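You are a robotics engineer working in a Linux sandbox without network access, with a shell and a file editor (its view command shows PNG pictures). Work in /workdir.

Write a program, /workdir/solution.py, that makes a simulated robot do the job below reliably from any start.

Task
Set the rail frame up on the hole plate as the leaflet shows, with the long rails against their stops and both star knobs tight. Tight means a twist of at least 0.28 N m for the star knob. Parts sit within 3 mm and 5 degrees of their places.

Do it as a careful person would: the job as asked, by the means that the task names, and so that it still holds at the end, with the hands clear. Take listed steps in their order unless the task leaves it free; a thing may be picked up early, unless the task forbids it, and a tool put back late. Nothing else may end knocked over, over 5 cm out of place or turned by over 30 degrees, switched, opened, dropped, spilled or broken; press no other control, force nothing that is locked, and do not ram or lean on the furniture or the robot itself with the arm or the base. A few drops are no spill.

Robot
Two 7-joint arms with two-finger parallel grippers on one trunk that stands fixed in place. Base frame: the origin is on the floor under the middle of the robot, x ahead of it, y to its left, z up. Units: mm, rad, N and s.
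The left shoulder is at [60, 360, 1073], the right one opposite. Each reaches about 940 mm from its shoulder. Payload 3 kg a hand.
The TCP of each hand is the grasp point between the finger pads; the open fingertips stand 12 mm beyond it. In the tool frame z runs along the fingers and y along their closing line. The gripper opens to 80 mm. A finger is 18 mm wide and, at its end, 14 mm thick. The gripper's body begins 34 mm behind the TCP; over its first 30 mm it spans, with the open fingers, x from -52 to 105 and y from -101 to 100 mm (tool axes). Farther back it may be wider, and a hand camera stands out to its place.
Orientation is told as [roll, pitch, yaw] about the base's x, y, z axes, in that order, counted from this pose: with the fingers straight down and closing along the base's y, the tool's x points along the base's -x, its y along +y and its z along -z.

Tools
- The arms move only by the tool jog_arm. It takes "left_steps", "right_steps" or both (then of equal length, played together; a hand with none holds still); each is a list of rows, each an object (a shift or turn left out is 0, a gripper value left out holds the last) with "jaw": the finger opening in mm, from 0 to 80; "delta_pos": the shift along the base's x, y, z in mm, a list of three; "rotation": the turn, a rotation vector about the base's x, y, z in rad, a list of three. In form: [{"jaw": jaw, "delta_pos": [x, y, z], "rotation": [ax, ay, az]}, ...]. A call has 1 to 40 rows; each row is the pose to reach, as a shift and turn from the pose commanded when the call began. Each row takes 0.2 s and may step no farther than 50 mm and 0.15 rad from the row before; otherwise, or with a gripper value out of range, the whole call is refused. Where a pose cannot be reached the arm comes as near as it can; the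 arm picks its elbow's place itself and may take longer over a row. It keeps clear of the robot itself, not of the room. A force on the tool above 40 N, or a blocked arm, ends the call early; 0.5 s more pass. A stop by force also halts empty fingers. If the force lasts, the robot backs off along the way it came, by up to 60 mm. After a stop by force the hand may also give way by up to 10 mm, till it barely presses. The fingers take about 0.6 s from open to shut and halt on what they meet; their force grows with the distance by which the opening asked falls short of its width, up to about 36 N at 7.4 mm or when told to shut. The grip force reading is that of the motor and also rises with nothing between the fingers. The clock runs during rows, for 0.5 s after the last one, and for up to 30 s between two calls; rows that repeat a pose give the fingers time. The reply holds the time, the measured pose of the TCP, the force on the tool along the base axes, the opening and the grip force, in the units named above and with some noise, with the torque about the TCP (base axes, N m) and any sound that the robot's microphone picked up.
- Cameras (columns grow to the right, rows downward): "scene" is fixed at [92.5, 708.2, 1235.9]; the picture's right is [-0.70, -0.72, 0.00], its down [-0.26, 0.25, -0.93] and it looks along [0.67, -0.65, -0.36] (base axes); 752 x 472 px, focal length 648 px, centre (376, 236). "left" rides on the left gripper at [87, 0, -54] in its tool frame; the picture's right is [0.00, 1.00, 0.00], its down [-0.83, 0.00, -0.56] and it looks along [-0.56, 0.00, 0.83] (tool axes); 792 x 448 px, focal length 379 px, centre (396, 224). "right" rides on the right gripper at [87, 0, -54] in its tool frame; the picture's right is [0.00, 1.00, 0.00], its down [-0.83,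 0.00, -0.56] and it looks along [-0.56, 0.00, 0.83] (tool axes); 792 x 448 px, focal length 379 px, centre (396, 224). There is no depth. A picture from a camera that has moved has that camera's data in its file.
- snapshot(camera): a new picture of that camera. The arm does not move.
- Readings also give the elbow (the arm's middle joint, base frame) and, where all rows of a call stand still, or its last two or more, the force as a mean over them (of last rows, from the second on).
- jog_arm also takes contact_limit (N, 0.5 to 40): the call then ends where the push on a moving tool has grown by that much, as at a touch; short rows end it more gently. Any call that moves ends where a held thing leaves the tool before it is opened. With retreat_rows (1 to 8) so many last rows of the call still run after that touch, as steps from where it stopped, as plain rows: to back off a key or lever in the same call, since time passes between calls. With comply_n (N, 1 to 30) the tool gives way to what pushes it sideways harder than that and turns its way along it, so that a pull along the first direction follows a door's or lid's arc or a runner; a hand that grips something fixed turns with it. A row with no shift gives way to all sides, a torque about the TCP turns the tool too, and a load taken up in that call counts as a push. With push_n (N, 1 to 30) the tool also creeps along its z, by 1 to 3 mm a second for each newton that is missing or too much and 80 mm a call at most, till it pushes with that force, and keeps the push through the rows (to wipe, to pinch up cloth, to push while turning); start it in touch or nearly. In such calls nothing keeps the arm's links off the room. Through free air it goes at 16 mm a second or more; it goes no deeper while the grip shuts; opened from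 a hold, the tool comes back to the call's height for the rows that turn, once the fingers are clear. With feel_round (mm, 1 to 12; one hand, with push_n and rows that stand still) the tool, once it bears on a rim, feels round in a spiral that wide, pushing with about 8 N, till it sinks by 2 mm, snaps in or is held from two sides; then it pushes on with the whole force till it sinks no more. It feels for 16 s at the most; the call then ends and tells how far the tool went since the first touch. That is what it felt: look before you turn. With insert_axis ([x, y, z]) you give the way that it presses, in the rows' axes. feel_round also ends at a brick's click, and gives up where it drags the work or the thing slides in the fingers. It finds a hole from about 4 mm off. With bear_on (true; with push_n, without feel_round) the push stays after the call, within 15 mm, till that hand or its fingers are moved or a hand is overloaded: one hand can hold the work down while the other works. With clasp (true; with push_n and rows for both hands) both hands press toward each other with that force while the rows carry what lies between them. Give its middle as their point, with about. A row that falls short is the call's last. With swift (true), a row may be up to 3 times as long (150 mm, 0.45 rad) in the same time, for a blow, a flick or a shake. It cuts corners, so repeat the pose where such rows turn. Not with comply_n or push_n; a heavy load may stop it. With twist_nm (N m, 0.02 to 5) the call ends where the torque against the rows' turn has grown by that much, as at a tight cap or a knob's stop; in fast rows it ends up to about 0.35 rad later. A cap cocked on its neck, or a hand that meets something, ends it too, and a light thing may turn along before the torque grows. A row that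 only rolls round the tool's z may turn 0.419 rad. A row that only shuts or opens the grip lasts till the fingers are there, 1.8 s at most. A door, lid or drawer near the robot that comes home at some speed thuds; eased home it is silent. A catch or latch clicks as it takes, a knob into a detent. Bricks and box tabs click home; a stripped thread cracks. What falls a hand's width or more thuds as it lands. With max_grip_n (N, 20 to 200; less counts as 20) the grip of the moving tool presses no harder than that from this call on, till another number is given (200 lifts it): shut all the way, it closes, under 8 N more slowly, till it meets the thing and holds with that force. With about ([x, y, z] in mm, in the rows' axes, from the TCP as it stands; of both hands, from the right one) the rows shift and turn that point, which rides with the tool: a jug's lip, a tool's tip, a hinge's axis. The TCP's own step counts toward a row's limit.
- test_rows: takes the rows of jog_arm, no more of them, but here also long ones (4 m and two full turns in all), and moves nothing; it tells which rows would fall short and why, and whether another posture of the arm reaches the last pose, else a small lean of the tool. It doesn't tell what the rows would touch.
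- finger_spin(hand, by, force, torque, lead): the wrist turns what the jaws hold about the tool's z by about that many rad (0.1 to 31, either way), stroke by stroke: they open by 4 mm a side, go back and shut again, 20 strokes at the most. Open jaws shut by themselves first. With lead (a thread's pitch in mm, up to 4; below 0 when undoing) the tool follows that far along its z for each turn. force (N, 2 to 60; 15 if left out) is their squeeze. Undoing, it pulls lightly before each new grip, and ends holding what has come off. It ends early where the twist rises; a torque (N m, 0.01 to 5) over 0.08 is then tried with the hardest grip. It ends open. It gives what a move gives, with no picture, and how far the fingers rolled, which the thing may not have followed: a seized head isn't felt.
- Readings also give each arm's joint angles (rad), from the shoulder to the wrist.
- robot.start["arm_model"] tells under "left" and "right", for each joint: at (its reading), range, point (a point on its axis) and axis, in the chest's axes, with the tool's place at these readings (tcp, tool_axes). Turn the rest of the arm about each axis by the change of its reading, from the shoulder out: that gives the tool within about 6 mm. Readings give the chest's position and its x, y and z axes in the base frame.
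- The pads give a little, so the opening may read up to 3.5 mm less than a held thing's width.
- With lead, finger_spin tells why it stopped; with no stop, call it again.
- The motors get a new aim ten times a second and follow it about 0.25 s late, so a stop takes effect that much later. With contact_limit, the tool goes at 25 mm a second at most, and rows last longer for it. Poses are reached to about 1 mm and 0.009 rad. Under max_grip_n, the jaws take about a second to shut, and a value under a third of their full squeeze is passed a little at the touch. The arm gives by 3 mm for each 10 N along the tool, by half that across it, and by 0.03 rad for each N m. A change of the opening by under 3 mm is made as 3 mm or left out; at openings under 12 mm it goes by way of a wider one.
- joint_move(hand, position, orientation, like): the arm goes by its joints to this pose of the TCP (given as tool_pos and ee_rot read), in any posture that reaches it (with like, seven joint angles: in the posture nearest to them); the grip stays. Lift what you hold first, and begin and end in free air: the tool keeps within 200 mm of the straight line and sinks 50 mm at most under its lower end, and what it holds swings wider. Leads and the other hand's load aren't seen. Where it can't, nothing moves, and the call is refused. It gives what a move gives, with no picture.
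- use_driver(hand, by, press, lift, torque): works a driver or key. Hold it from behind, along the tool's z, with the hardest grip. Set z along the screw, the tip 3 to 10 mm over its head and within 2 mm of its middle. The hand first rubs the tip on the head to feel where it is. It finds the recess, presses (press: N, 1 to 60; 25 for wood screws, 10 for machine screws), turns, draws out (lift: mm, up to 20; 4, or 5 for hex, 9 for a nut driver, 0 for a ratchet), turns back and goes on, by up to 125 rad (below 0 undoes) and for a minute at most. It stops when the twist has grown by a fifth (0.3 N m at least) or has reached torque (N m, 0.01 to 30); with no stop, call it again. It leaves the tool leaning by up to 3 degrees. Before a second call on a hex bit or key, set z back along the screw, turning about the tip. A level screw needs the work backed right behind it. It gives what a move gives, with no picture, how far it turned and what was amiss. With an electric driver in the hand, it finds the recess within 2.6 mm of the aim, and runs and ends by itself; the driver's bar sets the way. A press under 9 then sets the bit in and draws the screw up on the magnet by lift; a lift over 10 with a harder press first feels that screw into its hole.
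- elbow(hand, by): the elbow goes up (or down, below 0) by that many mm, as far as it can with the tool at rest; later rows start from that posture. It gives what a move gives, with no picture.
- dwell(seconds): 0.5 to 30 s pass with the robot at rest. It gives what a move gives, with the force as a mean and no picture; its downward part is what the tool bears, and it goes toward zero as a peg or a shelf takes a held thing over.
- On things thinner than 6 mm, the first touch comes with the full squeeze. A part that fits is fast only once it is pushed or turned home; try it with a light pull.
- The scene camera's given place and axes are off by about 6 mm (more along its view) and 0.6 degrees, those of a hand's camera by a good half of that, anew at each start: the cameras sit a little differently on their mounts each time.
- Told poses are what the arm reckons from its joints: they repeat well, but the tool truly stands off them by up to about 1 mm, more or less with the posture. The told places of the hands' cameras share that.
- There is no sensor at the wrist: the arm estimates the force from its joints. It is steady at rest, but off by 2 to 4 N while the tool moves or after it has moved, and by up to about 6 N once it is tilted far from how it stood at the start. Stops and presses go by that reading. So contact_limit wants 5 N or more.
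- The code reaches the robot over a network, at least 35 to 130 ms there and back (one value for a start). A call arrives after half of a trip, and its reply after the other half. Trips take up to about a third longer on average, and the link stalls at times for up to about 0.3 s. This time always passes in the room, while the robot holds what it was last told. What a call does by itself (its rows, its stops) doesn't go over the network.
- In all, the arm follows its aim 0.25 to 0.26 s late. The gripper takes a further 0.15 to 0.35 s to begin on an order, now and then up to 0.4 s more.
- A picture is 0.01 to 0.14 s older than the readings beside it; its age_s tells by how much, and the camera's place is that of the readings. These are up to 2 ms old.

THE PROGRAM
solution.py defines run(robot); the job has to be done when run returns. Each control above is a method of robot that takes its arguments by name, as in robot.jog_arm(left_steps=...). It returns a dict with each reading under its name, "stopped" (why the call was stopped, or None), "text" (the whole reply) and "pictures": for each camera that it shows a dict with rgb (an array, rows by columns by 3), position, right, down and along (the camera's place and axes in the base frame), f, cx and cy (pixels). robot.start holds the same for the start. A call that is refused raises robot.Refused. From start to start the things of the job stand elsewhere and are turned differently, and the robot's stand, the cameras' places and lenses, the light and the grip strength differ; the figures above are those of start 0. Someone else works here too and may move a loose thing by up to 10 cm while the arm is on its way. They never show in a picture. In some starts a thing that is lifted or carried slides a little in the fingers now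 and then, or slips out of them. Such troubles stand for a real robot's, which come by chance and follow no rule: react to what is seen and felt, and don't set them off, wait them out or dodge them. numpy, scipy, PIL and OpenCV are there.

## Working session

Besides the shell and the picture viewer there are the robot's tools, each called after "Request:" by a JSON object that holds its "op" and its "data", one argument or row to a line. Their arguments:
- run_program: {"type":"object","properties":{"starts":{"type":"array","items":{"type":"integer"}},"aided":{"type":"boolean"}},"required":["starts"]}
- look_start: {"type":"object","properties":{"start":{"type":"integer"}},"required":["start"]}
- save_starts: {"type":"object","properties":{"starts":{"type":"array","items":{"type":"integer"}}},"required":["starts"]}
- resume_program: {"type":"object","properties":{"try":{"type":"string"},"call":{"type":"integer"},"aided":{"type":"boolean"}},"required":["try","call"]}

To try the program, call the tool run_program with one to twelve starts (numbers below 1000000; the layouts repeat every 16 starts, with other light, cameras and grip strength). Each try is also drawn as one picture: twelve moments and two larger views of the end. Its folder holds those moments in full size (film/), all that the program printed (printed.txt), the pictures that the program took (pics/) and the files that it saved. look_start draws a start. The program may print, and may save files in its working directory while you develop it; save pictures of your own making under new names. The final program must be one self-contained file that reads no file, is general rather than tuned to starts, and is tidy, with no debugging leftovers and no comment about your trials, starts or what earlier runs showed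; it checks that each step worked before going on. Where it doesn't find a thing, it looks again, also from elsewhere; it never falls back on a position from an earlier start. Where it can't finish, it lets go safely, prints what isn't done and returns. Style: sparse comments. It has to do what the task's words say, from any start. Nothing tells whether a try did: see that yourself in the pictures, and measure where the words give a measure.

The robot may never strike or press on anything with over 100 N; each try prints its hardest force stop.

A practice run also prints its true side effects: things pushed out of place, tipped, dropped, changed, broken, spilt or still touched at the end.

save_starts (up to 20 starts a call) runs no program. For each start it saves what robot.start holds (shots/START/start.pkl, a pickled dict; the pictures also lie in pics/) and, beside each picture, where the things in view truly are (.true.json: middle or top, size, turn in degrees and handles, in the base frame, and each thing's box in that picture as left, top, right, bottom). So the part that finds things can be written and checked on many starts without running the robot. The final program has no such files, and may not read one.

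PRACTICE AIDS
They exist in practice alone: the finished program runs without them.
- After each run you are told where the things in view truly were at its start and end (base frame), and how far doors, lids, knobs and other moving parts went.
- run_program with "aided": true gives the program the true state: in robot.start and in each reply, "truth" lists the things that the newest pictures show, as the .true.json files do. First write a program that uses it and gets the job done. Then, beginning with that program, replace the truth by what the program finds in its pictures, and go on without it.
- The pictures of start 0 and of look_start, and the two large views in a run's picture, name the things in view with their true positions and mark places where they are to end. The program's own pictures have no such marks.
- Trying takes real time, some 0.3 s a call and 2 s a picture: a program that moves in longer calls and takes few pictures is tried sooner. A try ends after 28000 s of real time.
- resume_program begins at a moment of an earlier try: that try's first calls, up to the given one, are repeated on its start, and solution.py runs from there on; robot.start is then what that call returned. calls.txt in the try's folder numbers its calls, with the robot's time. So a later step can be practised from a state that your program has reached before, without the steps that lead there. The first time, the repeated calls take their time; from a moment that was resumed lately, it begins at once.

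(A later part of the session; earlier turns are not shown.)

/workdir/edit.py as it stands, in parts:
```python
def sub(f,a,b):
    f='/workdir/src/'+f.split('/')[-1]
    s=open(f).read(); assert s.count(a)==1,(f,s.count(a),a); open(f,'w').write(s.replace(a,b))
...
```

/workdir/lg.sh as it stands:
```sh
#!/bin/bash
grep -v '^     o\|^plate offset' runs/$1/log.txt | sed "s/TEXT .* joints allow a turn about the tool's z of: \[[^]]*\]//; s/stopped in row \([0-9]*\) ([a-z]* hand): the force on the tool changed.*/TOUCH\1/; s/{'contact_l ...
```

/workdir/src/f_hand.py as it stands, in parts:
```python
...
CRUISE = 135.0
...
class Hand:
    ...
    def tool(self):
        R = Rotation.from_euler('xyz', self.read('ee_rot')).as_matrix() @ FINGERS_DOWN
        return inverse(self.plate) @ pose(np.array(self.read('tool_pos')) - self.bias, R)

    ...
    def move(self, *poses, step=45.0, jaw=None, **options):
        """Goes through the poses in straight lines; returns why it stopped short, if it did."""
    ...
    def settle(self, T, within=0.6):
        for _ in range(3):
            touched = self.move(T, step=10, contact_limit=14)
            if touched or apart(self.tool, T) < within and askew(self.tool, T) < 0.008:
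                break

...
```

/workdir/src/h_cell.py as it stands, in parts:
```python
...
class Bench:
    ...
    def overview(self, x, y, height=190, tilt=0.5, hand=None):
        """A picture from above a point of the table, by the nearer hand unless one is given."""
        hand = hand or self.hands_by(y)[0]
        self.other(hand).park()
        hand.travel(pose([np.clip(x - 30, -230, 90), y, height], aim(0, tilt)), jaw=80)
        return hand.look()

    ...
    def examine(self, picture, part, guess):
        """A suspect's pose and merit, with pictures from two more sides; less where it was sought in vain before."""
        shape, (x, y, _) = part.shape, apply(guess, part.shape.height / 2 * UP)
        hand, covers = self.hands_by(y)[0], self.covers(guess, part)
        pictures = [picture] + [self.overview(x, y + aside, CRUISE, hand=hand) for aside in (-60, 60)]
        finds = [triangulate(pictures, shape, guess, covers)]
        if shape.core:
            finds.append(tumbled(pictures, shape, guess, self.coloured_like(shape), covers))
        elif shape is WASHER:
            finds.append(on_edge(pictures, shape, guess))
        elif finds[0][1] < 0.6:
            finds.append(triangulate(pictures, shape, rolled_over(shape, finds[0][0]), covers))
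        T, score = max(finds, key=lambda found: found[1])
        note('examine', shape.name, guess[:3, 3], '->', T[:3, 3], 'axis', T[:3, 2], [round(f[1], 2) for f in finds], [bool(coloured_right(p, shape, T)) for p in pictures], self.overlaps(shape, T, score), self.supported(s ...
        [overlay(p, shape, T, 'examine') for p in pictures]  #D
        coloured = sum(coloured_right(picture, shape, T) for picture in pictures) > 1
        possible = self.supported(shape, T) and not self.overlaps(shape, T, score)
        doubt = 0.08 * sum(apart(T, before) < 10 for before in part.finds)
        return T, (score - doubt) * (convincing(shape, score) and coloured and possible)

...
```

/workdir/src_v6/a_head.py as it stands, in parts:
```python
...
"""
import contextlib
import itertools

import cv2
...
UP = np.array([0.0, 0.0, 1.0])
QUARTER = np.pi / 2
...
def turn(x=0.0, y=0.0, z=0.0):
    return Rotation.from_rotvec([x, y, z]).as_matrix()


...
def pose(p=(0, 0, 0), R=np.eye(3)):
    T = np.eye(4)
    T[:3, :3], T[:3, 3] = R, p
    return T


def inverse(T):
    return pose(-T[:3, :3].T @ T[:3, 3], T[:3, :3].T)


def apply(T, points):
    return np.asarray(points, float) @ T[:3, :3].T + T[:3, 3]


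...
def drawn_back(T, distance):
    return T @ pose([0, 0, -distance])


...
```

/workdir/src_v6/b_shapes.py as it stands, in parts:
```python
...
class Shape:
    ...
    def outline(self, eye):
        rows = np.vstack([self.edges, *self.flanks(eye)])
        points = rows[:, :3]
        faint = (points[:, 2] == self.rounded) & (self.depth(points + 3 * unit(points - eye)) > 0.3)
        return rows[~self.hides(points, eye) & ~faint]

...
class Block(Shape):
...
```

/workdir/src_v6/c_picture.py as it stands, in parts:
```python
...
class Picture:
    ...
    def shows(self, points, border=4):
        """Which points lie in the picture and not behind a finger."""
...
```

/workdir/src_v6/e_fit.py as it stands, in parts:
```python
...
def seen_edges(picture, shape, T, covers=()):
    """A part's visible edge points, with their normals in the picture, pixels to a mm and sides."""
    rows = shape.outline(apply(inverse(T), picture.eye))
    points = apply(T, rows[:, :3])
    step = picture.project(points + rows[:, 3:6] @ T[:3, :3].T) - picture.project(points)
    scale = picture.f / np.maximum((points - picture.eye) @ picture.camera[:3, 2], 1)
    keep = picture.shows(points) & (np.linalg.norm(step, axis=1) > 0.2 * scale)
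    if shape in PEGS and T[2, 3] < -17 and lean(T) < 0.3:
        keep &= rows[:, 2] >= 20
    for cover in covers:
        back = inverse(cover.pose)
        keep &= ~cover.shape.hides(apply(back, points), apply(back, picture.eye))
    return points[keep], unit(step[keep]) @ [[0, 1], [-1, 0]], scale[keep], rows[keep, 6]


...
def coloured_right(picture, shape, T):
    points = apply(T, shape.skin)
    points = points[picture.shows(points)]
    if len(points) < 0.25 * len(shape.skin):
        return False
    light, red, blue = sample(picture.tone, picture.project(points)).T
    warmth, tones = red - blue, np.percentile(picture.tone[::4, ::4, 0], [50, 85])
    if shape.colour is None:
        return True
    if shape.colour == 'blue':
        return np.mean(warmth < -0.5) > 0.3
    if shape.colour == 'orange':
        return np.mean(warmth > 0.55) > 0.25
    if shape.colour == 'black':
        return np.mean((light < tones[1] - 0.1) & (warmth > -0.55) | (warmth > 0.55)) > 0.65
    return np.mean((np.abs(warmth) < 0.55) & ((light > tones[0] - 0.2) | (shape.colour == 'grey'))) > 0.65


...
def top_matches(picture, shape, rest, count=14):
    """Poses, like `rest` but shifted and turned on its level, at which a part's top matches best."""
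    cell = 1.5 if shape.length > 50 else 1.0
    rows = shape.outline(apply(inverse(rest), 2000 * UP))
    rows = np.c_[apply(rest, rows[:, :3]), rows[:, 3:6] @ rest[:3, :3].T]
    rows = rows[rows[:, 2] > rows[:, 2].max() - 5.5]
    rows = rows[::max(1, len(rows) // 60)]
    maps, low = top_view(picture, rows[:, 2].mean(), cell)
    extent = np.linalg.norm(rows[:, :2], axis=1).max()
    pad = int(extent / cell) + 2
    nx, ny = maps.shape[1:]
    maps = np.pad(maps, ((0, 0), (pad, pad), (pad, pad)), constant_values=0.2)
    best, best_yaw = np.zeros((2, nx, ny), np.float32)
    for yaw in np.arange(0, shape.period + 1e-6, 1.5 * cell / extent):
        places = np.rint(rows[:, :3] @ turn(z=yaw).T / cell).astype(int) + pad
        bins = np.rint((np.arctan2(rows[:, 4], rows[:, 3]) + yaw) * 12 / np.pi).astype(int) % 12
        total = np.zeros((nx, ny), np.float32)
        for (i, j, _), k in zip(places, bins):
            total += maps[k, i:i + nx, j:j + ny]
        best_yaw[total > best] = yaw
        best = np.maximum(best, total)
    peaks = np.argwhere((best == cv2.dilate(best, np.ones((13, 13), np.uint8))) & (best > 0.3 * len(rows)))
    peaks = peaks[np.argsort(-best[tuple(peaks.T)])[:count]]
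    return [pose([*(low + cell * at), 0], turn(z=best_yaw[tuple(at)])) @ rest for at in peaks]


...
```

```bash
cd /workdir && ./lg.sh 034_start244 230 | head -90; grep -n "TEXT" runs/034_start244/log.txt | cut -c1-900 | head
```

```text
STEP far long rail long rail
 717.9 r jog 3 [-182.59 -133.52 134.89] F [1.0, -0.4, -1.2] jaw 41.0 0.0 
 726.6 r jog 40 [-211.39 -134.12 189.79] F [1.2, -0.2, 0.4] jaw 79.9 0.0 
 727.5 r jog 2 [-211.29 -134.12 189.89] F [1.2, 0.4, 0.3] jaw 79.9 0.0 
refind washer [ -66.58 -340.22 -17.88] [0.37 0.33 0.02] 0.71 True
refind washer [ -90.9 -389.76 -18.03] [0.49 0.4 0.01] 0.51 True
 748.0 r jog 3 [-213.22 -185. 135.33] F [1.0, -1.3, 0.3] jaw 79.9 0.0 
 749.8 r jog 5 [-213.59 -64.7 134.36] F [0.8, -0.5, 0.0] jaw 79.9 0.0 
examine long rail [-198.25 -124.83 -6.26] -> [-198.34 -123.48 -15.63] axis [ 1. 0.01 -0.03] [(0.84)] [True, True, True] True True
 752.6 r jog 5 [-230.55 -184.13 135.33] F [-0.1, 0.1, 0.2] jaw 79.9 0.1 
 754.4 r jog 5 [-229.18 -62.82 135.65] F [-0.1, -0.6, -0.4] jaw 79.9 0.0 
examine long rail [-229.64 -123.87 -7.81] -> [-228.81 -124.5 -1.75] axis [ 0.99 0.01 -0.14] [(0.65)] [True, True, True] False True
 759.9 r jog 20 [-213.98 -52.96 46.08] F [0.5, 0.0, 1.2] jaw 41.0 0.1 
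refind long rail [-231.06 -115.5 -1.69] [-2.26 8.99 0.07] 0.73 True
 761.6 r jog 2 [-215.47 -43.6 47.1 ] F [1.0, -0.3, 0.8] jaw 41.0 0.1 
refind long rail [-231.52 -115.52 -1.68] [-0.46 -0.02 0. ] 0.69 True
 763.5 r jog 4 c14 [-214.89 -43.76 29.08] F [-1.9, -3.6, 13.4] jaw 40.5 0.1 
 764.5 r jog 2 c14 [-214.59 -43.66 28.98] F [-4.0, -3.7, 21.1] jaw 40.1 0.1 
 765.5 r jog 2 c14 [-214.59 -43.66 28.78] F [-2.1, -5.4, 28.9] jaw 40.1 0.0 
 766.6 r jog 6 c9.0 [-213.89 -42.46 28.98] F [-0.1, 0.8, 5.8] jaw 40.8 0.1 stopped in row 2 (right hand): the force on the tool passed its limit at 42 N (the readings are from after the stop); the commanded pose is now the measure
 | stops so far: 1, the hardest at 42 N | stopped in row 2 (right hand): the force on the tool passed its limit at 42 N (the readings are from after the stop); the commanded pose is now the measured one
 767.6 r jog 2 [-216.49 -44.76 45.08] F [0.8, -0.6, -0.3] jaw 41.0 0.1 
 768.8 r jog 3 [-215.79 -45.66 135.68] F [0.9, 0.1, 1.4] jaw 41.0 0.0 
 773.0 r jog 18 [-230.78 -114.66 189.58] F [-0.2, 0.3, 0.8] jaw 79.9 0.1 
refind washer [ -66.72 -340.43 -17.87] [-0.14 -0.2 0.01] 0.68 True
refind washer [ -90.93 -389.98 -18.03] [-0.03 -0.23 -0. ] 0.65 True
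 794.5 r jog 5 [-229.83 -214.45 135.13] F [1.0, 0.1, -0.9] jaw 79.9 0.1 
 796.2 r jog 5 [-229.97 -92.91 135.05] F [0.5, -0.8, -0.6] jaw 79.9 0.0 
examine long rail [-262.66 -153.77 49.27] -> [-253.15 -207.76 69.91] axis [ 0.96 -0. -0.27] [(0.62)] [True, True, True] False False
 799.1 r jog 5 [-211.97 -185.22 134.47] F [-0.2, 0.3, -0.2] jaw 79.9 0.1 
 800.9 r jog 5 [-213.2 -64.35 135.05] F [-0.1, -1.5, -0.7] jaw 79.9 0.1 
examine long rail [-197.5 -124.57 -7.16] -> [-198.16 -125.26 -13.06] axis [ 1. 0.01 -0.04] [(0.75)] [True, True, True] True True
 803.4 r jog 5 [-229.79 -186.43 135.18] F [-0.1, 0.1, -0.7] jaw 79.9 0.0 
 805.2 r jog 5 [-230.08 -66.35 134.69] F [-0.3, -0.2, -0.6] jaw 79.9 0.1 
examine long rail [-227.52 -126.61 -6.01] -> [-227.99 -126.83 -10.49] axis [ 1. 0.01 -0.08] [(0.74)] [True, True, True] True True
 807.8 r jog 5 [-199.54 -150.26 190.25] F [0.6, 0.5, -1.5] jaw 79.9 0.0 
refind washer [ -66.49 -340.2 -17.84] [0.23 0.22 0.03] 0.72 True
refind washer [ -90.75 -389.74 -18.03] [0.19 0.24 0. ] 0.5 True
 825.0 r jog 3 [-176.84 -92.66 134.86] F [0.0, -1.3, 0.0] jaw 79.9 0.1 
 826.7 r jog 5 [-177.01 26.82 135.46] F [0.3, -0.3, -0.2] jaw 79.9 0.1 
examine long rail [-146.9 -32.62 1.96] -> [-157.95 0.61 14.51] axis [ 1. 0. -0.01] [(0.33), (0.83)] [False, False, False] False True
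 832.0 r jog 5 [-176.95 -93.27 134.41] F [-0.2, 0.4, -0.1] jaw 79.9 0.0 
 833.8 r jog 5 [-176.46 27.93 135.39] F [0.1, -0.6, -0.8] jaw 79.9 0.0 
examine long rail [-146.86 -32.63 1.98] -> [-157.93 -7.77 14.11] axis [ 1. 0. -0.01] [(0.35), (0.82)] [False, False, False] False True
 841.0 r jog 8 [-230.39 -190.69 135.04] F [-0.1, 0.5, 0.1] jaw 79.9 0.0 
 842.8 r jog 5 [-230.25 -70.39 134.67] F [0.6, -1.2, -0.4] jaw 79.9 0.0 
examine long rail [-221.03 -131.01 -17.59] -> [-228.53 -129.72 1.29] axis [ 0.99 0.01 -0.17] [(0.35), (0.67)] [True, True, True] False True
 847.3 r jog 5 [-199.5 -0.35 189.79] F [-0.2, -1.4, -1.0] jaw 79.9 0.1 
 872.2 r jog 40 [-292.71 -411.91 248.67] F [0.4, 0.7, 0.0] jaw 79.9 0.0 
 874.6 r jog 9 [-310.2 -489.61 260.67] F [-0.1, 1.8, -0.5] jaw 79.9 0.1 
28:     TEXT right joints allow a turn about the tool's z of: [3.491, -3.142] | stops so far: 1, the hardest at 42 N | stopped in row 2 (right hand): the force on the tool passed its limit at 42 N (the readings are from after the stop); the commanded pose is now the measured one
```

```bash
cd /workdir && python - <<'E'
from edit import *
sub('src/f_hand.py', """            touched = self.move(T, step=10, contact_limit=14)
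            if touched or""", """            touched = self.move(T, step=10, contact_limit=14) or self.tool[2, 3] > T[2, 3] + 2.5
            if touched or""")
sub('src/h_cell.py', "np.clip(x - 30, -230, 90)", "np.clip(x - 30, -265, 90)")
sub('src/h_cell.py', """        pictures = [picture] + [self.overview(x, y + aside, CRUISE, hand=hand) for aside in (-60, 60)]
""", """        ahead = 40 * isinstance(shape, Block) * np.sign(guess[0, 0] * guess[1, 0] + 1e-9)
        pictures = [picture] + [self.overview(x - k * ahead, y + k * 60, CRUISE, hand=hand) for k in (-1, 1)]
""")
E
./mkres.sh 024_start244 9 right -168 -162 8
```

```text
(no output)
```

Request:
{"op": "resume_program", "data": {
  "try": "024_start244",
  "call": 367,
  "aided": true
}}

```text
start 244: the program ran to its end; ended at 883 s after 53 calls; force stops 0; side effects: none; picture: runs/035_start244/film.png
truly, at the start (base frame, mm): stop pin middle [780.0, 313.0, 775.0], turned -112.0 degrees; stop pin middle [761.0, 267.0, 775.0], turned -112.0 degrees; stop pin middle [826.0, 294.0, 775.0], turned -112.0 degrees; stop pin middle [808.0, 248.0, 775.0], turned -112.0 degrees; stop pin middle [873.0, 275.0, 775.0], turned -112.0 degrees; stop pin middle [854.0, 229.0, 775.0], turned -112.0 degrees; earth post middle [900.0, 210.0, 778.0], turned -112.0 degrees; long frame rail middle [591.0, 196.0, 755.0], turned -83.0 degrees; short frame rail middle [700.0, -248.0, 755.0], turned 0.0 degrees; clamp bar middle [834.0, -421.0, 756.0], turned -26.0 degrees; thrust washer middle [713.0, -361.0, 754.0], turned -116.0 degrees; long frame rail middle [611.0, -183.0, 755.0], turned -90.0 degrees; short frame rail middle [843.0, -259.0, 755.0], turned 23.0 degrees; clamp bar middle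 [810.0, -470.0, 756.0], turned -26.0 degrees; thrust washer middle [689.0, -410.0, 754.0], turned -116.0 degrees; star knob middle [681.0, 343.0, 757.0], turned -112.0 degrees
truly, at the end (base frame, mm): stop pin middle [680.0, -146.0, 777.0], turned 157.0 degrees; stop pin middle [880.0, 104.0, 777.0], turned -142.0 degrees; stop pin middle [830.0, 155.0, 777.0], turned -121.0 degrees; stop pin middle [680.0, 105.0, 777.0], turned -142.0 degrees; stop pin middle [880.0, -145.0, 777.0], turned -158.0 degrees; stop pin middle [730.0, 154.0, 777.0], turned -131.0 degrees; earth post middle [780.0, -195.0, 780.0], turned -146.0 degrees; long frame rail middle [591.0, 196.0, 755.0], turned -83.0 degrees; short frame rail middle [781.0, 54.0, 783.0], turned 0.0 degrees; clamp bar middle [834.0, -421.0, 756.0], turned -26.0 degrees; thrust washer middle [713.0, -361.0, 754.0], turned -116.0 degrees; long frame rail middle [599.0, -146.0, 760.0], turned 90.0 degrees; short frame rail middle [781.0, -96.0, 783.0], turned 0.0 degrees; clamp bar middle [810.0, -470.0, 756.0], turned -26.0 degrees; thrust washer middle [689.0, -410.0, 754.0], turned -116.0 degrees; star knob middle [681.0, 343.0, 757.0], turned -112.0 degrees
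far long rail FAILED test cut short
```

```bash
cd /workdir && ./lg.sh 035_start244 230 | head -90; ls runs/035_start244 runs/035_start244/pics | head -80
```

```text
STEP far long rail long rail
 717.9 r jog 3 [-182.59 -133.52 134.89] F [1.0, -0.4, -1.2] jaw 41.0 0.0 
 726.6 r jog 40 [-211.39 -134.12 189.79] F [1.2, -0.2, 0.4] jaw 79.9 0.0 
 727.5 r jog 2 [-211.29 -134.12 189.89] F [1.2, 0.4, 0.3] jaw 79.9 0.0 
refind washer [ -66.57 -340.21 -17.88] [0.38 0.34 0.02] 0.71 True
refind washer [ -90.9 -389.78 -18.03] [0.49 0.37 0.01] 0.51 True
 752.4 r jog 3 [-253.52 -184.7 135.53] F [1.0, -0.6, 0.6] jaw 79.9 0.0 
 754.4 r jog 6 [-173.55 -64.15 134.83] F [-0.4, -0.6, -0.7] jaw 79.9 0.0 
examine long rail [-198.23 -124.75 -6.24] -> [-197.61 -126.03 -9.22] axis [1. 0.01 0. ] [(0.52), (0.35)] [True, True, True] False True
 760.8 r jog 6 [-264.76 -187.2 134.71] F [0.2, 0.7, 0.1] jaw 79.9 0.1 
 762.8 r jog 6 [-204.93 -66.14 134.99] F [-1.2, -0.2, -0.7] jaw 79.9 0.0 
examine long rail [-229.41 -126.58 -6.21] -> [-229.77 -126.05 -1.67] axis [ 0.98 0.01 -0.2 ] [(0.66)] [True, True, True] False True
 768.4 r jog 20 [-213.82 -52.76 44.84] F [0.8, -0.8, 2.3] jaw 41.0 0.1 
refind long rail [-230.47 -93.06 -1.89] [-0.71 32.99 -0.22] 0.73 True
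 770.4 r jog 5 [-213.62 -52.63 134.76] F [0.6, 0.7, 1.5] jaw 41.0 0.0 
 772.2 r jog 6 [-215.12 -19.43 43.46] F [0.3, -1.0, 2.2] jaw 41.0 0.1 
refind long rail [-230.48 -93.06 -1.89] [-0.01 0. 0. ] 0.67 True
 774.0 r jog 4 c14 [-214.05 -18.92 32.72] F [0.8, -0.7, 4.9] jaw 40.8 0.2 TOUCH4
 775.1 r jog 8 c9.0 [-213.35 -18.62 32.92] F [-0.9, -2.4, 6.1] jaw 40.6 0.0 TOUCH3
 776.1 r jog 2 [-215.65 -20.32 42.02] F [1.4, 0.5, 1.9] jaw 41.0 0.1 
 777.7 r jog 5 [-216.05 -20.52 135.52] F [0.5, -0.2, 0.8] jaw 41.0 0.2 
 781.8 r jog 17 [-260.24 -92.93 190.72] F [0.7, 0.2, -1.3] jaw 79.9 0.0 
 802.6 r jog 6 [-244.26 -218.92 134.14] F [-0.9, -0.1, 0.4] jaw 79.9 0.1 
 804.3 r jog 5 [-265.62 -98.64 134.7 ] F [0.0, -0.1, 0.2] jaw 79.9 0.1 
examine long rail [-269.36 -158.94 49.77] -> [-271.13 -101.81 34.5 ] axis [ 0.99 0. -0.13] [(0.54), (0.29)] [True, False, True] False False
 807.6 r jog 2 [-264.91 -89.82 135.19] F [0.8, -1.0, -0.7] jaw 79.9 0.0 
 809.4 r jog 5 [-244.31 30.32 134.86] F [0.4, -1.0, 0.4] jaw 79.9 0.1 
examine long rail [-269.4 -29.42 50.08] -> [-268.88 -73.7 48.12] axis [ 0.99 0. -0.14] [(0.42), (0.18)] [True, True, True] False False
 813.1 r jog 6 [-265.25 -104.12 135.33] F [0.3, 0.4, -0.5] jaw 79.9 0.1 
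 814.9 r jog 5 [-243.89 15.47 134.56] F [0.7, -1.4, 0.6] jaw 79.9 0.0 
examine long rail [-269.38 -44.55 50.25] -> [-270.92 -42.98 36.98] axis [ 0.99 0. -0.13] [(0.49), (0.2)] [True, True, True] False False
 818.8 r jog 7 [-200.19 -149.84 190.44] F [0.4, -0.4, -0.1] jaw 79.9 0.1 
refind washer [ -66.79 -340.31 -17.86] [-0.23 -0.09 0.03] 0.74 True
refind washer [ -91.15 -389.85 -18.01] [-0.26 -0.07 0.02] 0.46 True
 836.5 r jog 3 [-253.29 -186.76 135.29] F [0.8, -0.5, 1.4] jaw 79.9 0.1 
 838.5 r jog 6 [-173.43 -66.22 134.55] F [0.6, -0.9, -0.7] jaw 79.9 0.0 
examine long rail [-198.1 -126.4 -6.01] -> [-199.84 -125.72 -2.64] axis [ 0.98 0. -0.2 ] [(0.6), (0.31)] [True, True, True] False True
 844.0 r jog 5 [-264.35 -83.97 135.38] F [1.0, 0.4, -0.6] jaw 79.9 0.1 
 845.7 r jog 5 [-207.91 35.72 134.55] F [0.0, -0.9, -0.6] jaw 79.9 0.1 
examine long rail [-220.21 -24.58 -14.2 ] -> [-230.94 -111.02 11.2 ] axis [ 0.86 0. -0.5 ] [(0.3), (0.31)] [True, True, True] False True
 850.6 r jog 5 [-265.39 -84.15 135.25] F [-0.4, -1.1, -0.6] jaw 79.9 0.0 
 852.4 r jog 5 [-207.43 35.21 134.57] F [0.8, -0.4, -0.3] jaw 79.9 0.0 
examine long rail [-220.2 -24.56 -14.08] -> [-227.79 -33.34 3.5 ] axis [ 0.98 0. -0.18] [(0.29), (0.47)] [True, True, True] False True
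 856.9 r jog 3 [-200.08 -0.01 190.28] F [-0.4, -1.1, -1.1] jaw 79.9 0.1 
 880.4 r jog 40 [-292.62 -411.94 248.63] F [1.2, -0.2, -0.7] jaw 79.9 0.0 
 882.8 r jog 9 [-309.62 -489.64 260.33] F [0.9, 0.6, -0.1] jaw 79.9 0.0 
runs/035_start244:
calls.txt
film
film.png
log.txt
o001_refind_washer.jpg
o001_refind_washer.pkl
o002_examine_long.jpg
o002_examine_long.pkl
o003_examine_long.jpg
o003_examine_long.pkl
o004_examine_long.jpg
o004_examine_long.pkl
o005_examine_long.jpg
o005_examine_long.pkl
o006_examine_long.jpg
o006_examine_long.pkl
o007_examine_long.jpg
o007_examine_long.pkl
o008_examine_long.jpg
o008_examine_long.pkl
o009_examine_long.jpg
o009_examine_long.pkl
o010_examine_long.jpg
o010_examine_long.pkl
o011_examine_long.jpg
o011_examine_long.pkl
o012_examine_long.jpg
o012_examine_long.pkl
o013_examine_long.jpg
o013_examine_long.pkl
o014_examine_long.jpg
o014_examine_long.pkl
o015_examine_long.jpg
o015_examine_long.pkl
o016_examine_long.jpg
o016_examine_long.pkl
o017_refind_washer.jpg
o017_refind_washer.pkl
o018_examine_long.jpg
o018_examine_long.pkl
o019_examine_long.jpg
o019_examine_long.pkl
o020_examine_long.jpg
o020_examine_long.pkl
o021_examine_long.jpg
o021_examine_long.pkl
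o022_examine_long.jpg
o022_examine_long.pkl
o023_examine_long.jpg
o023_examine_long.pkl
o024_examine_long.jpg
o024_examine_long.pkl
o025_examine_long.jpg
o025_examine_long.pkl
o026_examine_long.jpg
o026_examine_long.pkl
pics
printed.txt
solution.py

runs/035_start244/pics:
420_right.json
420_right.png
422_right.json
422_right.png
425_right.json
425_right.png
427_right.json
427_right.png
429_right.json
429_right.png
431_right.json
431_right.png
434_right.json
434_right.png
440_right.json
440_right.png
443_right.json
443_right.png
```

```bash
cd /workdir/runs/035_start244 && python - <<'E'
from PIL import Image
fs=['o002_examine_long.jpg','o003_examine_long.jpg','o004_examine_long.jpg','o005_examine_long.jpg','o006_examine_long.jpg','o007_examine_long.jpg']
ims=[Image.open(f) for f in fs]; print([i.size for i in ims])
w,h=ims[0].size
M=Image.new('RGB',(2*792,3*448))
for k,i in enumerate(ims): M.paste(i.resize((792,448)),((k//3)*792,(k%3)*448))
M.save('/tmp/m.png')
E
cat /workdir/src/x_debug.py | head -70; cat /workdir/src/b_shapes.py
```

```text
[(1188, 672), (1188, 672), (1188, 672), (1188, 672), (1188, 672), (1188, 672)]
import os, pickle, time
np.set_printoptions(precision=2, suppress=True, linewidth=200)
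LOG = open('log.txt', 'w')
COUNT = [0]


def note(*things):
    print(*things, file=LOG, flush=True)


def log_call(hand, control, arguments):
    r = hand.reply
    rows = arguments.get(hand.name + '_steps', [])
    opts = {k: v for k, v in arguments.items() if not k.endswith('_steps') and k != 'hand'}
    note('  %.1f' % r['clock'], hand.name[0], control[:3], len(rows), opts or '', hand.tool[:3, 3], 'F', hand.read('wrist_force'),
         'jaw', hand.read('opening'), hand.read('grip_force'), r['stopped'] or '', r.get('sound') or '')
    if control != 'jog_arm' or r['stopped'] or 'feel_round' in opts or any(w in r['text'] for w in ('short', 'thud', 'click', 'heard')):
        note('     TEXT', ' | '.join(l for l in r['text'].split('\n') if not l.startswith(('left_', 'right_', 'chest', 'clock', 'truth')))[:600])


def log_truth(reply):
    for t in reply.get('truth') or []:
        if isinstance(t, dict) and 'centre' in t:
            note('   TRUTH', t['name'], np.array(t['centre']) - [780, -20, 768], t.get('yaw'), t.get('size'))


def overlay(picture, shape, T, tag):
    im = cv2.resize((255 * (picture.raw['rgb'] / 255) ** 0.7).astype(np.uint8), None, fx=1.5, fy=1.5, interpolation=cv2.INTER_CUBIC)
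    for u in (picture.project(seen_edges(picture, shape, T)[0]) + 0.5) * 1.5 - 0.5:
        cv2.circle(im, (int(round(u[0] * 16)), int(round(u[1] * 16))), 10, (255, 0, 255), -1, cv2.LINE_AA, 4)
    COUNT[0] += 1
    name = 'o%03d_%s_%s' % (COUNT[0], tag, shape.name.split()[0])
    cv2.imwrite(name + '.jpg', im[..., ::-1])
    pickle.dump(dict(raw=picture.raw, jaw=picture.jaw, camera=picture.camera, tool=picture.tool, T=T, shape=shape.name), open(name + '.pkl', 'wb'))
    note('    ', name)


def save_state(job, name):
    state = dict(hands={h.name: (h.plate, h.mount, h.bias) for h in (job.left, job.right)}, leaflet=job.leaflet.pose,
                 parts=[(p.pose, p.place) for p in job.parts])
    pickle.dump(state, open('state_%s.pkl' % name, 'wb'))
    note('STATE', name, job.robot.dwell(seconds=0.5)['clock'])


def load_state(job, path):
    state = pickle.load(open(path, 'rb'))
    for h in (job.left, job.right):
        h.plate, h.mount, h.bias = state['hands'][h.name]
    L = state['leaflet']
    if L is not None and L.shape != (4, 4):
        a, b = L[0], L[-28]
        L = pose((a + b) / 2 + [0, 6, 0], turn(z=np.arctan2(*(a - b)[1::-1])) @ turn(x=1.066)) @ pose([0, 160, -60])
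    job.leaflet.pose = L
    for p, (T, place) in zip(job.parts, state['parts']):
        p.pose, p.place = T, (T if place is True else None if place is False else place)


# ---------------------------------------------------------------- shapes

def circle(radius, z=0.0, count=56):
    a = np.linspace(0, 2 * np.pi, count, endpoint=False)
    return np.c_[radius * np.cos(a), radius * np.sin(a), np.full(count, float(z))]


def lattice(xs, ys, zs):
    return np.stack(np.meshgrid(xs, ys, zs, indexing='ij'), -1).reshape(-1, 3).astype(float)


def line(a, b, group, spacing=3.0):
    count = max(2, int(np.linalg.norm(np.subtract(b, a)) / spacing))
    along = unit(np.subtract(b, a, dtype=float))
    return np.c_[np.linspace(a, b, count + 2)[1:-1], np.tile([*along, group], (count, 1))]


def box_points(low, high, spacing):
    return lattice(*(np.linspace(a, b, int((b - a) / spacing) + 2) for a, b in zip(low, high)))


def loop(points, group=None):
    quarters = 4 * np.arange(len(points)) // len(points)
    along = unit(np.roll(points, -1, 0) - np.roll(points, 1, 0))
    return np.c_[points, along, quarters if group is None else np.full(len(points), group)]


class Shape:
    """A kind of part. `edges` has rows of a point, a direction and the side that it belongs to.

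    `core` is the height of the middle of a strong colour that it shows however it has fallen.
    """
    MARCH = np.cumsum(np.linspace(0.9, 4.0, 22))
    rounded = core = None

    def hides(self, points, eye):
        along = points[:, None] + unit(eye - points)[:, None] * self.MARCH[:, None]
        return (self.depth(along) > 0.12).any(1)

    def outline(self, eye):
        rows = np.vstack([self.edges, *self.flanks(eye)])
        points = rows[:, :3]
        faint = (points[:, 2] == self.rounded) & (self.depth(points + 3 * unit(points - eye)) > 0.3)
        return rows[~self.hides(points, eye) & ~faint]

    def flanks(self, eye):
        return []

    def on_side(self):
        """The pose in which it lies fallen over on a level at height 0."""
        T = pose(R=turn(*self.tumble))
        return raised(T, -apply(T, self.cloud)[:, 2].min())


class Turned(Shape):
    LOBE_DEPTH = 2.8

    def __init__(self, name, colour, profile, rims, bores=(), lobes=0, rounded=None, lying=QUARTER, core=None):
        self.name, self.colour, self.lobes, self.rounded, self.core = name, colour, lobes, rounded, core
        self.tumble = (0, lying)
        self.z, self.r = np.array(profile, float).T
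        self.height = self.z[-1]
        self.length = self.width = 2 * self.r.max()
        self.period = 2 * np.pi / lobes if lobes else 0.0
        self.edges = np.vstack([loop(self.rim(*profile[i])) for i in rims]
                               + [loop(circle(r, z, 28), 4) for z, r in bores])
        self.skin = np.vstack([circle(0.7 * r, z, 12) for z, r in profile[rims[0]:]])
        between = [(z, np.interp(z, self.z, self.r)) for z in np.arange(7, self.height - 3, 7)]
        self.cloud = np.vstack([circle(r, z, 16) for z, r in profile + between] + [self.height * UP])

    def lobed(self, radius):
        return (radius > 15) * bool(self.lobes)

    def rim(self, z, radius):
        points = circle(radius, z, 84 if self.lobes else 56)
        wave = np.sin(self.lobes / 2 * np.arctan2(points[:, 1], points[:, 0])) ** 2
        points[:, :2] *= 1 - self.lobed(radius) * self.LOBE_DEPTH / radius * wave[:, None]
        return points

    def depth(self, points):
        z = points[..., 2]
        radius = np.interp(z, self.z, self.r)
        inward = radius - self.LOBE_DEPTH * self.lobed(radius) - np.hypot(points[..., 0], points[..., 1])
        return np.minimum(inward, np.minimum(z, self.height - z))

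    def flanks(self, eye):
        lines, away = [], np.hypot(*eye[:2])
        for z0, z1, r, r1 in zip(self.z, self.z[1:], self.r, self.r[1:]):
            if r == r1 < away and z1 - z0 > 5 and not self.lobed(r):
                for a in np.arctan2(eye[1], eye[0]) + np.arccos(r / away) * np.array([-1, 1]):
                    ends = ([r * np.cos(a), r * np.sin(a), z] for z in (z0, z1))
                    lines.append(line(*ends, a // (np.pi / 2) % 4, 1.5))
        return lines


class Block(Shape):
    def __init__(self, name, colour, length, width, height, hole=0.0, bevel=0.0):
        self.name, self.colour, self.period = name, colour, np.pi
        self.length, self.width, self.height = length, width, height
        self.tumble = (QUARTER, 0)
        self.half = np.array([length, width - 2 * bevel, height]) / 2
        corners = np.array([[1, 1], [-1, 1], [-1, -1], [1, -1]]) * self.half[:2]
        lines = [loop(circle(hole / 2, height, 28), 4)] if hole else []
        for side, (a, b) in enumerate(zip(corners, np.roll(corners, 1, 0))):
            spacing = max(2.0, np.linalg.norm(a - b) / 50)
            lines += [line([*a, height], [*b, height], side, spacing),
                      line([*a, 0], [*b, 0], side, 3 * spacing), line([*a, 0], [*a, height], side, 7.0)]
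        self.edges = np.vstack(lines)
        self.skin = lattice(np.linspace(-0.45, 0.45, 30) * length, np.array([-0.3, 0.3]) * width, height)
        sides = (np.linspace(-n / 2, n / 2, int(n / 9) + 2) for n in (length, width))
        self.cloud = lattice(*sides, [0, height])

    def depth(self, points):
        return (self.half - np.abs(points - self.half * UP)).min(-1)


SHANK = [(0, 6.85), (1.1, 7.85), (20, 7.85)]
PIN = Turned('stop pin', 'blue', SHANK + [(20, 12.5), (53, 12.5), (58, 10)], rims=(3, 4, 5, 1), rounded=53,
             core=39)
POST = Turned('earth post', 'orange', SHANK + [(20, 13), (28, 13), (28, 8), (54, 8), (54, 11), (62, 11), (64, 9)],
              rims=(3, 4, 7, 8, 9, 1), lying=1.63, core=32)
WASHER = Turned('washer', 'grey', [(0, 14.5), (0.5, 15), (7.3, 15), (8, 14.5)], rims=(1, 3), bores=[(0, 6), (8, 6)])
KNOB = Turned('star knob', 'black', [(0, 11), (20, 11), (20, 18), (23, 21), (32, 21), (35, 18)],
              rims=(0, 3, 4, 5), bores=[(0, 5)], lobes=7, lying=1.2, core=5)
STUD = Turned('stud', 'grey', [(0, 5), (62, 5), (63, 4)], rims=(1, 2))
SHORT_RAIL = Block('short rail', 'bright', 93, 40, 30, hole=11, bevel=0.6)
LONG_RAIL = Block('long rail', 'bright', 324, 40, 30, bevel=0.6)
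BAR = Block('clamp bar', 'orange', 160, 25, 12, hole=11)
RACK = Block('pin rack', None, 194, 94, 26)
PLATE = Block('plate', None, 250, 400, 28)
LEAFLET = Block('leaflet', None, 450, 320, 60)
PEGS = (PIN, POST)


def turned_like(place, T, shape):
    """A place, turned about the part's own upright as nearly like T as its shape allows."""
    twist = heading(inverse(place) @ T)
    return spun(place, twist - wrap(twist, np.pi) if isinstance(shape, Block) else twist)


class Part:
    """`pose` is where it lies, if known; `place` is where it was set; `lost` is where it went missing."""

    def __init__(self, shape, where=None):
        self.shape, self.pose = shape, where
        self.place = self.lost = None
        self.confirmed = False
        self.finds = []

    def share_inside(self, other):
        skin = self.shape.skin
        points = np.c_[skin[:, :2], np.minimum(np.maximum(skin[:, 2], skin[:, 2].min() + 3), self.shape.height - 3)]
        return np.mean(other.shape.depth(apply(inverse(other.pose) @ self.pose, points)) > 2)

    def clashes(self, other):
        if other.shape is self.shape and apart(other.pose, self.pose) < 0.7 * self.shape.width:
            return True
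        return other.shape is not STUD and max(self.share_inside(other), other.share_inside(self)) > 0.2

    def lose(self, near):
        self.pose, self.place, self.lost = None, None, near
```

View /tmp/m.png

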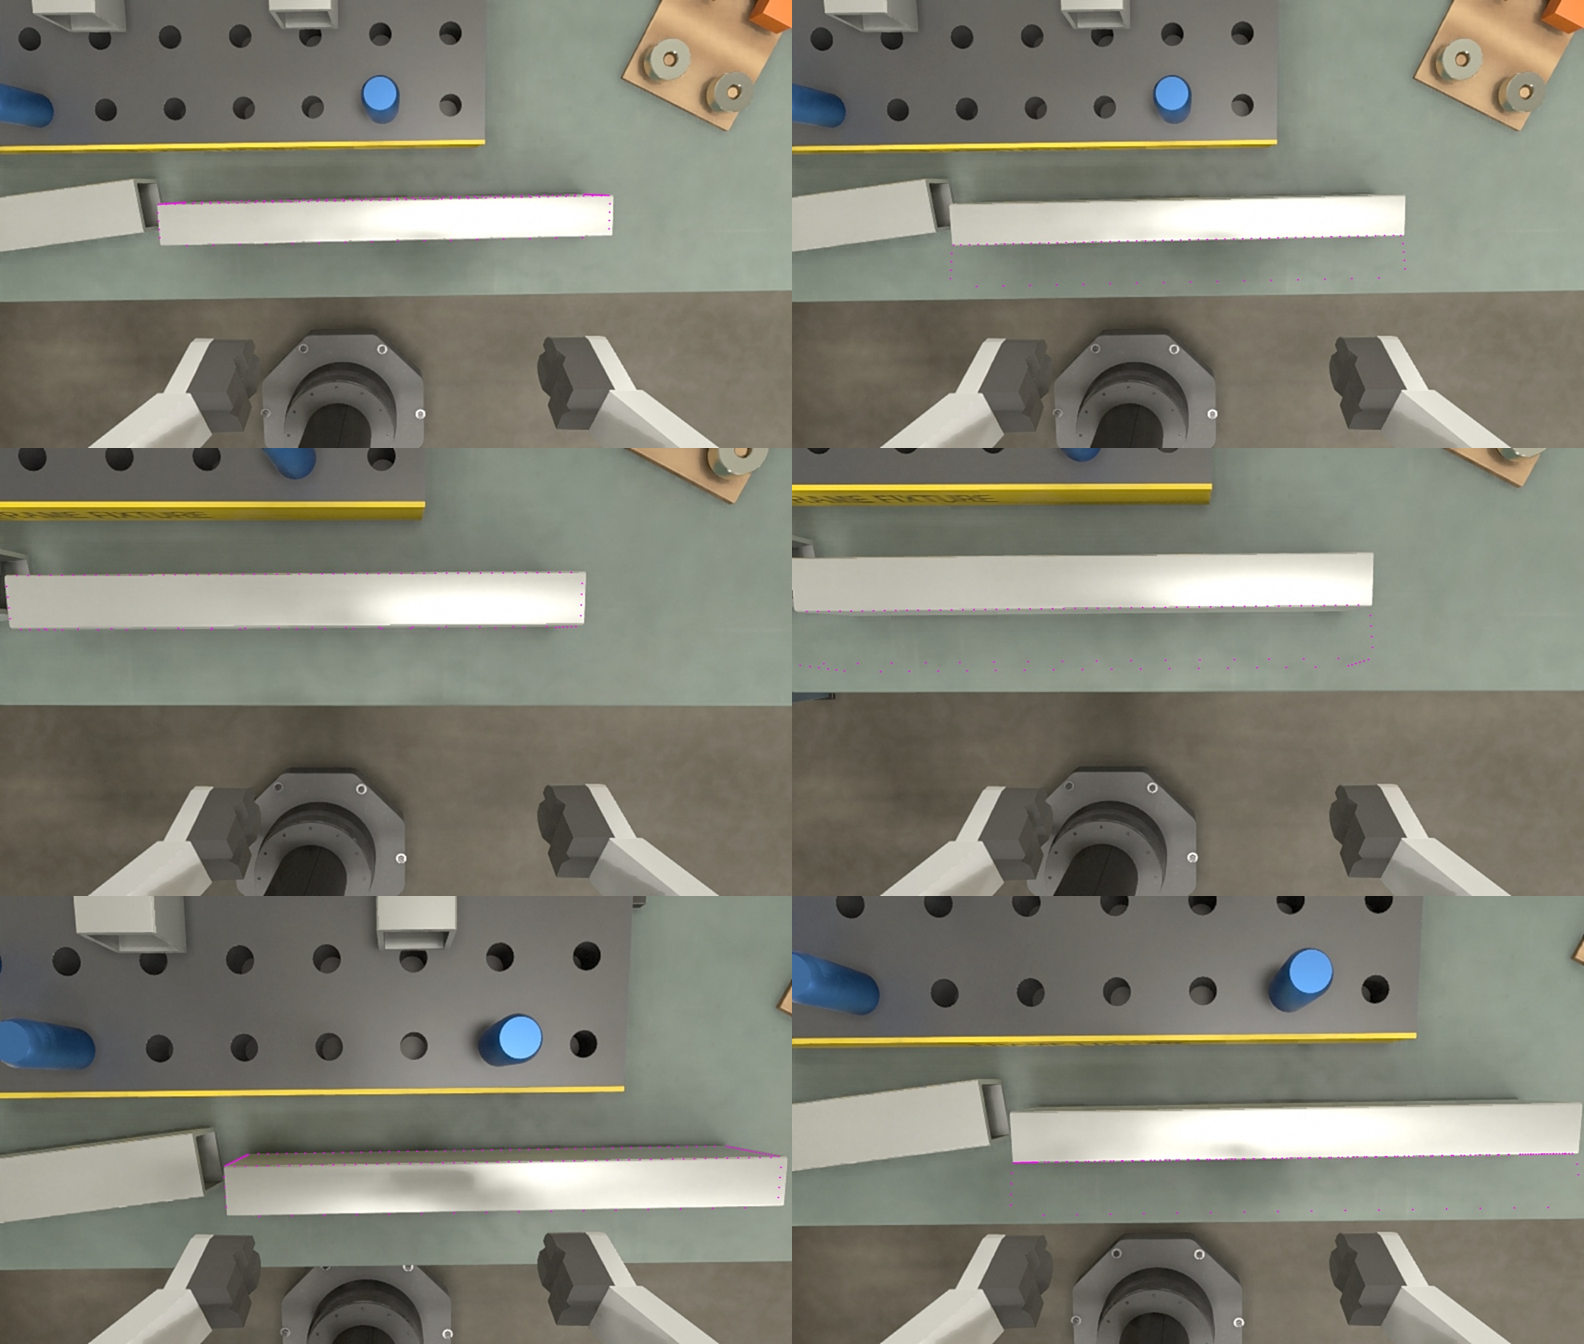

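```bash
cd /workdir && cp solution.py /tmp/old_solution.py && python - <<'E'
from edit import *
sub('src/a_head.py', "import contextlib\nimport itertools", "import contextlib\nimport functools\nimport itertools")
sub('src/b_shapes.py', """        self.name, self.colour, self.period = name, colour, np.pi
""", """        self.name, self.colour, self.bevel, self.period = name, colour, bevel, np.pi
""")
sub('src/b_shapes.py', """        return (self.half - np.abs(points - self.half * UP)).min(-1)
""", """        return (self.half - np.abs(points - self.half * UP)).min(-1)

    @functools.cached_property
    def narrow(self):
        return Block(self.name, self.colour, self.length, self.height, self.width, bevel=self.bevel)
""")
sub('src/b_shapes.py', '''def turned_like(place, T, shape):''', '''def as_seen(shape, T):
    """A shape and pose to match pictures with: a block on its side looks like a narrow one that stands upright."""
    if isinstance(shape, Block) and abs(T[2, 1]) > abs(T[2, 2]):
        middle = T @ pose(shape.height / 2 * UP, turn(x=-np.sign(T[2, 1]) * QUARTER))
        return shape.narrow, drawn_back(middle, shape.width / 2)
    return shape, T


def turned_like(place, T, shape):''')
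sub('src/e_fit.py', """    rows = shape.outline(apply(inverse(T), picture.eye))
""", """    shape, T = as_seen(shape, T)
    rows = shape.outline(apply(inverse(T), picture.eye))
""")
sub('src/e_fit.py', """    points = apply(T, shape.skin)
    points = points[picture.shows(points)]
""", """    shape, T = as_seen(shape, T)
    points = apply(T, shape.skin)
    points = points[picture.shows(points)]
""")
sub('src/e_fit.py', """    rows = shape.outline(apply(inverse(rest), 2000 * UP))
    rows = np.c_[apply(rest, rows[:, :3]), rows[:, 3:6] @ rest[:3, :3].T]
""", """    shape, T = as_seen(shape, rest)
    rows = shape.outline(apply(inverse(T), 2000 * UP))
    rows = np.c_[apply(T, rows[:, :3]), rows[:, 3:6] @ T[:3, :3].T]
""")
E
./build.sh; cat src/c_picture.py | sed -n 1,75p; grep -c "examine \(long\|short\|clamp\)" runs/*/log.txt | grep -v ":0"; nproc; ls t_*.py
```

```text
# ---------------------------------------------------------------- pictures

CAMERA_ON_TOOL = pose([86.5, 0, -52.8], turn(y=-0.5972) @ turn(z=np.pi / 2))


def finger_boxes(jaw):
    """The two fingers as boxes (low corner, high corner) in the tool frame."""
    half = jaw / 2
    boxes = [([-10, half, -13], [10, half + 14.5, 12]), ([-10.5, half + 2, -36], [10.5, half + 27, -14])]
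    return boxes + [([lo[0], -hi[1], lo[2]], [hi[0], -lo[1], hi[2]]) for lo, hi in boxes]


def sample(image, uv):
    flat = np.asarray(uv, np.float32).reshape(-1, 2)
    padded = np.pad(flat, ((0, -len(flat) % 1024 or 1024), (0, 0))).reshape(-1, 1024, 2)
    values = cv2.remap(image, padded, None, cv2.INTER_LINEAR, borderMode=cv2.BORDER_REPLICATE)
    tail = image.shape[2:]
    return values.reshape(-1, *tail)[:len(flat)].reshape(*np.shape(uv)[:-1], *tail)


def edge_tensor(tone):
    gx, gy = (cv2.Sobel(tone, cv2.CV_32F, *order, scale=0.125) for order in ((1, 0), (0, 1)))
    return np.dstack([(gx * gx).sum(2), (gx * gy).sum(2), (gy * gy).sum(2)])


def edge_strength(tensor, nx, ny):
    """Colour step across the normal (nx, ny), less half of that along the edge."""
    xx, xy, yy = np.moveaxis(tensor, -1, 0)
    across = np.maximum(nx * nx * xx + 2 * nx * ny * xy + ny * ny * yy, 0)
    return np.maximum(np.sqrt(across) - 0.5 * np.sqrt(np.maximum(xx + yy - across, 0)), 0)


class Picture:
    def __init__(self, raw, jaw, mount=np.zeros(6), frame=np.eye(4)):
        self.raw = raw  #D
        self.jaw = jaw
        self.f, self.centre = raw['f'], np.array([raw['cx'], raw['cy']])
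        self.size = np.array(raw['rgb'].shape[1::-1])
        axes = np.stack([raw['right'], raw['down'], raw['along']], 1)
        self.told = inverse(frame) @ pose(raw['position'], Rotation.from_matrix(axes).as_matrix())
        self.tool = self.told @ inverse(CAMERA_ON_TOOL)
        self.rgb = cv2.GaussianBlur(raw['rgb'].astype(np.float32), (0, 0), 0.8)
        r, g, b = np.moveaxis(np.log(self.rgb + 20), -1, 0)
        chroma = cv2.GaussianBlur(np.dstack([r - g, b - g]), (0, 0), 0.7)
        self.tone = np.dstack([(r + g + b) / 3, 1.5 * chroma])
        self.tensor, self.linear = edge_tensor(self.tone), edge_tensor(self.rgb)
        self.grain = np.sqrt(np.median(self.tensor[..., 0] + self.tensor[..., 2]))
        self.correct(mount)
        self.unhidden = np.ones(self.rgb.shape[:2], np.float32)
        for box in finger_boxes(jaw):
            corners = self.project(apply(self.tool, lattice(*zip(*box))))
            cv2.fillConvexPoly(self.unhidden, cv2.convexHull(np.rint(corners).astype(np.int32)), 0.0)
        self.unhidden = cv2.erode(self.unhidden, np.ones((7, 7), np.uint8))

    def correct(self, mount):
        self.camera = self.told @ pose(mount[:3], turn(*mount[3:]))
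        self.eye = self.camera[:3, 3]

    def project(self, points):
        q = (points - self.eye) @ self.camera[:3, :3]
        return self.centre + self.f * q[..., :2] / np.maximum(q[..., 2:], 1.0)

    def on_level(self, uv, z):
        rays = np.c_[(uv - self.centre) / self.f, np.ones(len(uv))] @ self.camera[:3, :3].T
        return self.eye + rays * (z - self.eye[2]) / rays[:, 2:]

    def clearness(self, strength):
        return strength ** 2 / (strength ** 2 + (0.006 + self.grain) ** 2)

    def shows(self, points, border=4):
        """Which points lie in the picture and not behind a finger."""
        uv = self.project(points)
        seen = ((uv > border) & (uv < self.size - 1 - border)).all(-1)
        to_tool = inverse(self.tool)
        eye = apply(to_tool, self.eye)
runs/017_start196/log.txt:1
runs/019_start208/log.txt:3
runs/019_start209/log.txt:45
runs/019_start210/log.txt:2
runs/019_start212/log.txt:13
runs/019_start213/log.txt:2
runs/019_start214/log.txt:270
runs/019_start215/log.txt:5
runs/019_start217/log.txt:49
runs/019_start218/log.txt:3
runs/019_start219/log.txt:201
runs/019_start221/log.txt:1
runs/019_start223/log.txt:5
runs/020_start321/log.txt:239
runs/020_start324/log.txt:1
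runs/020_start330/log.txt:1
runs/020_start331/log.txt:1
runs/021_start220/log.txt:3
runs/021_start222/log.txt:3
runs/021_start225/log.txt:5
runs/021_start226/log.txt:4
runs/021_start227/log.txt:64
runs/021_start228/log.txt:3
runs/021_start229/log.txt:2
runs/021_start230/log.txt:7
runs/021_start231/log.txt:3
runs/021_start232/log.txt:3
runs/021_start237/log.txt:2
runs/021_start239/log.txt:2
runs/023_start334/log.txt:1
runs/023_start335/log.txt:1
runs/023_start337/log.txt:4
runs/023_start338/log.txt:1
runs/023_start339/log.txt:1
runs/023_start340/log.txt:2
runs/024_start240/log.txt:3
runs/024_start241/log.txt:4
runs/024_start242/log.txt:14
runs/024_start243/log.txt:2
runs/024_start244/log.txt:656
runs/024_start245/log.txt:2
runs/024_start246/log.txt:3
runs/024_start247/log.txt:34
runs/024_start248/log.txt:2
runs/024_start249/log.txt:3
runs/024_start250/log.txt:4
runs/024_start251/log.txt:5
runs/032_start242/log.txt:2
runs/033_start244/log.txt:5
runs/034_start244/log.txt:8
runs/035_start244/log.txt:8
2
t_bias.py
t_cal.py
t_carry.py
t_case.py
t_det.py
t_det2.py
t_dim.py
t_drag.py
t_drops.py
t_edge.py
t_hand.py
t_held.py
t_held2.py
t_ik.py
t_leaf.py
t_leaf2.py
t_list.py
t_long.py
t_map.py
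t_mc.py
t_mc2.py
t_meet.py
t_moved.py
t_mv.py
t_off.py
t_patch.py
t_plan.py
t_plan2.py
t_plan3.py
t_plate.py
t_rack.py
t_shape.py
t_shape2.py
t_side.py
t_slips.py
t_survey.py
t_tip.py
t_tumb.py
t_wash.py
t_why.py
```

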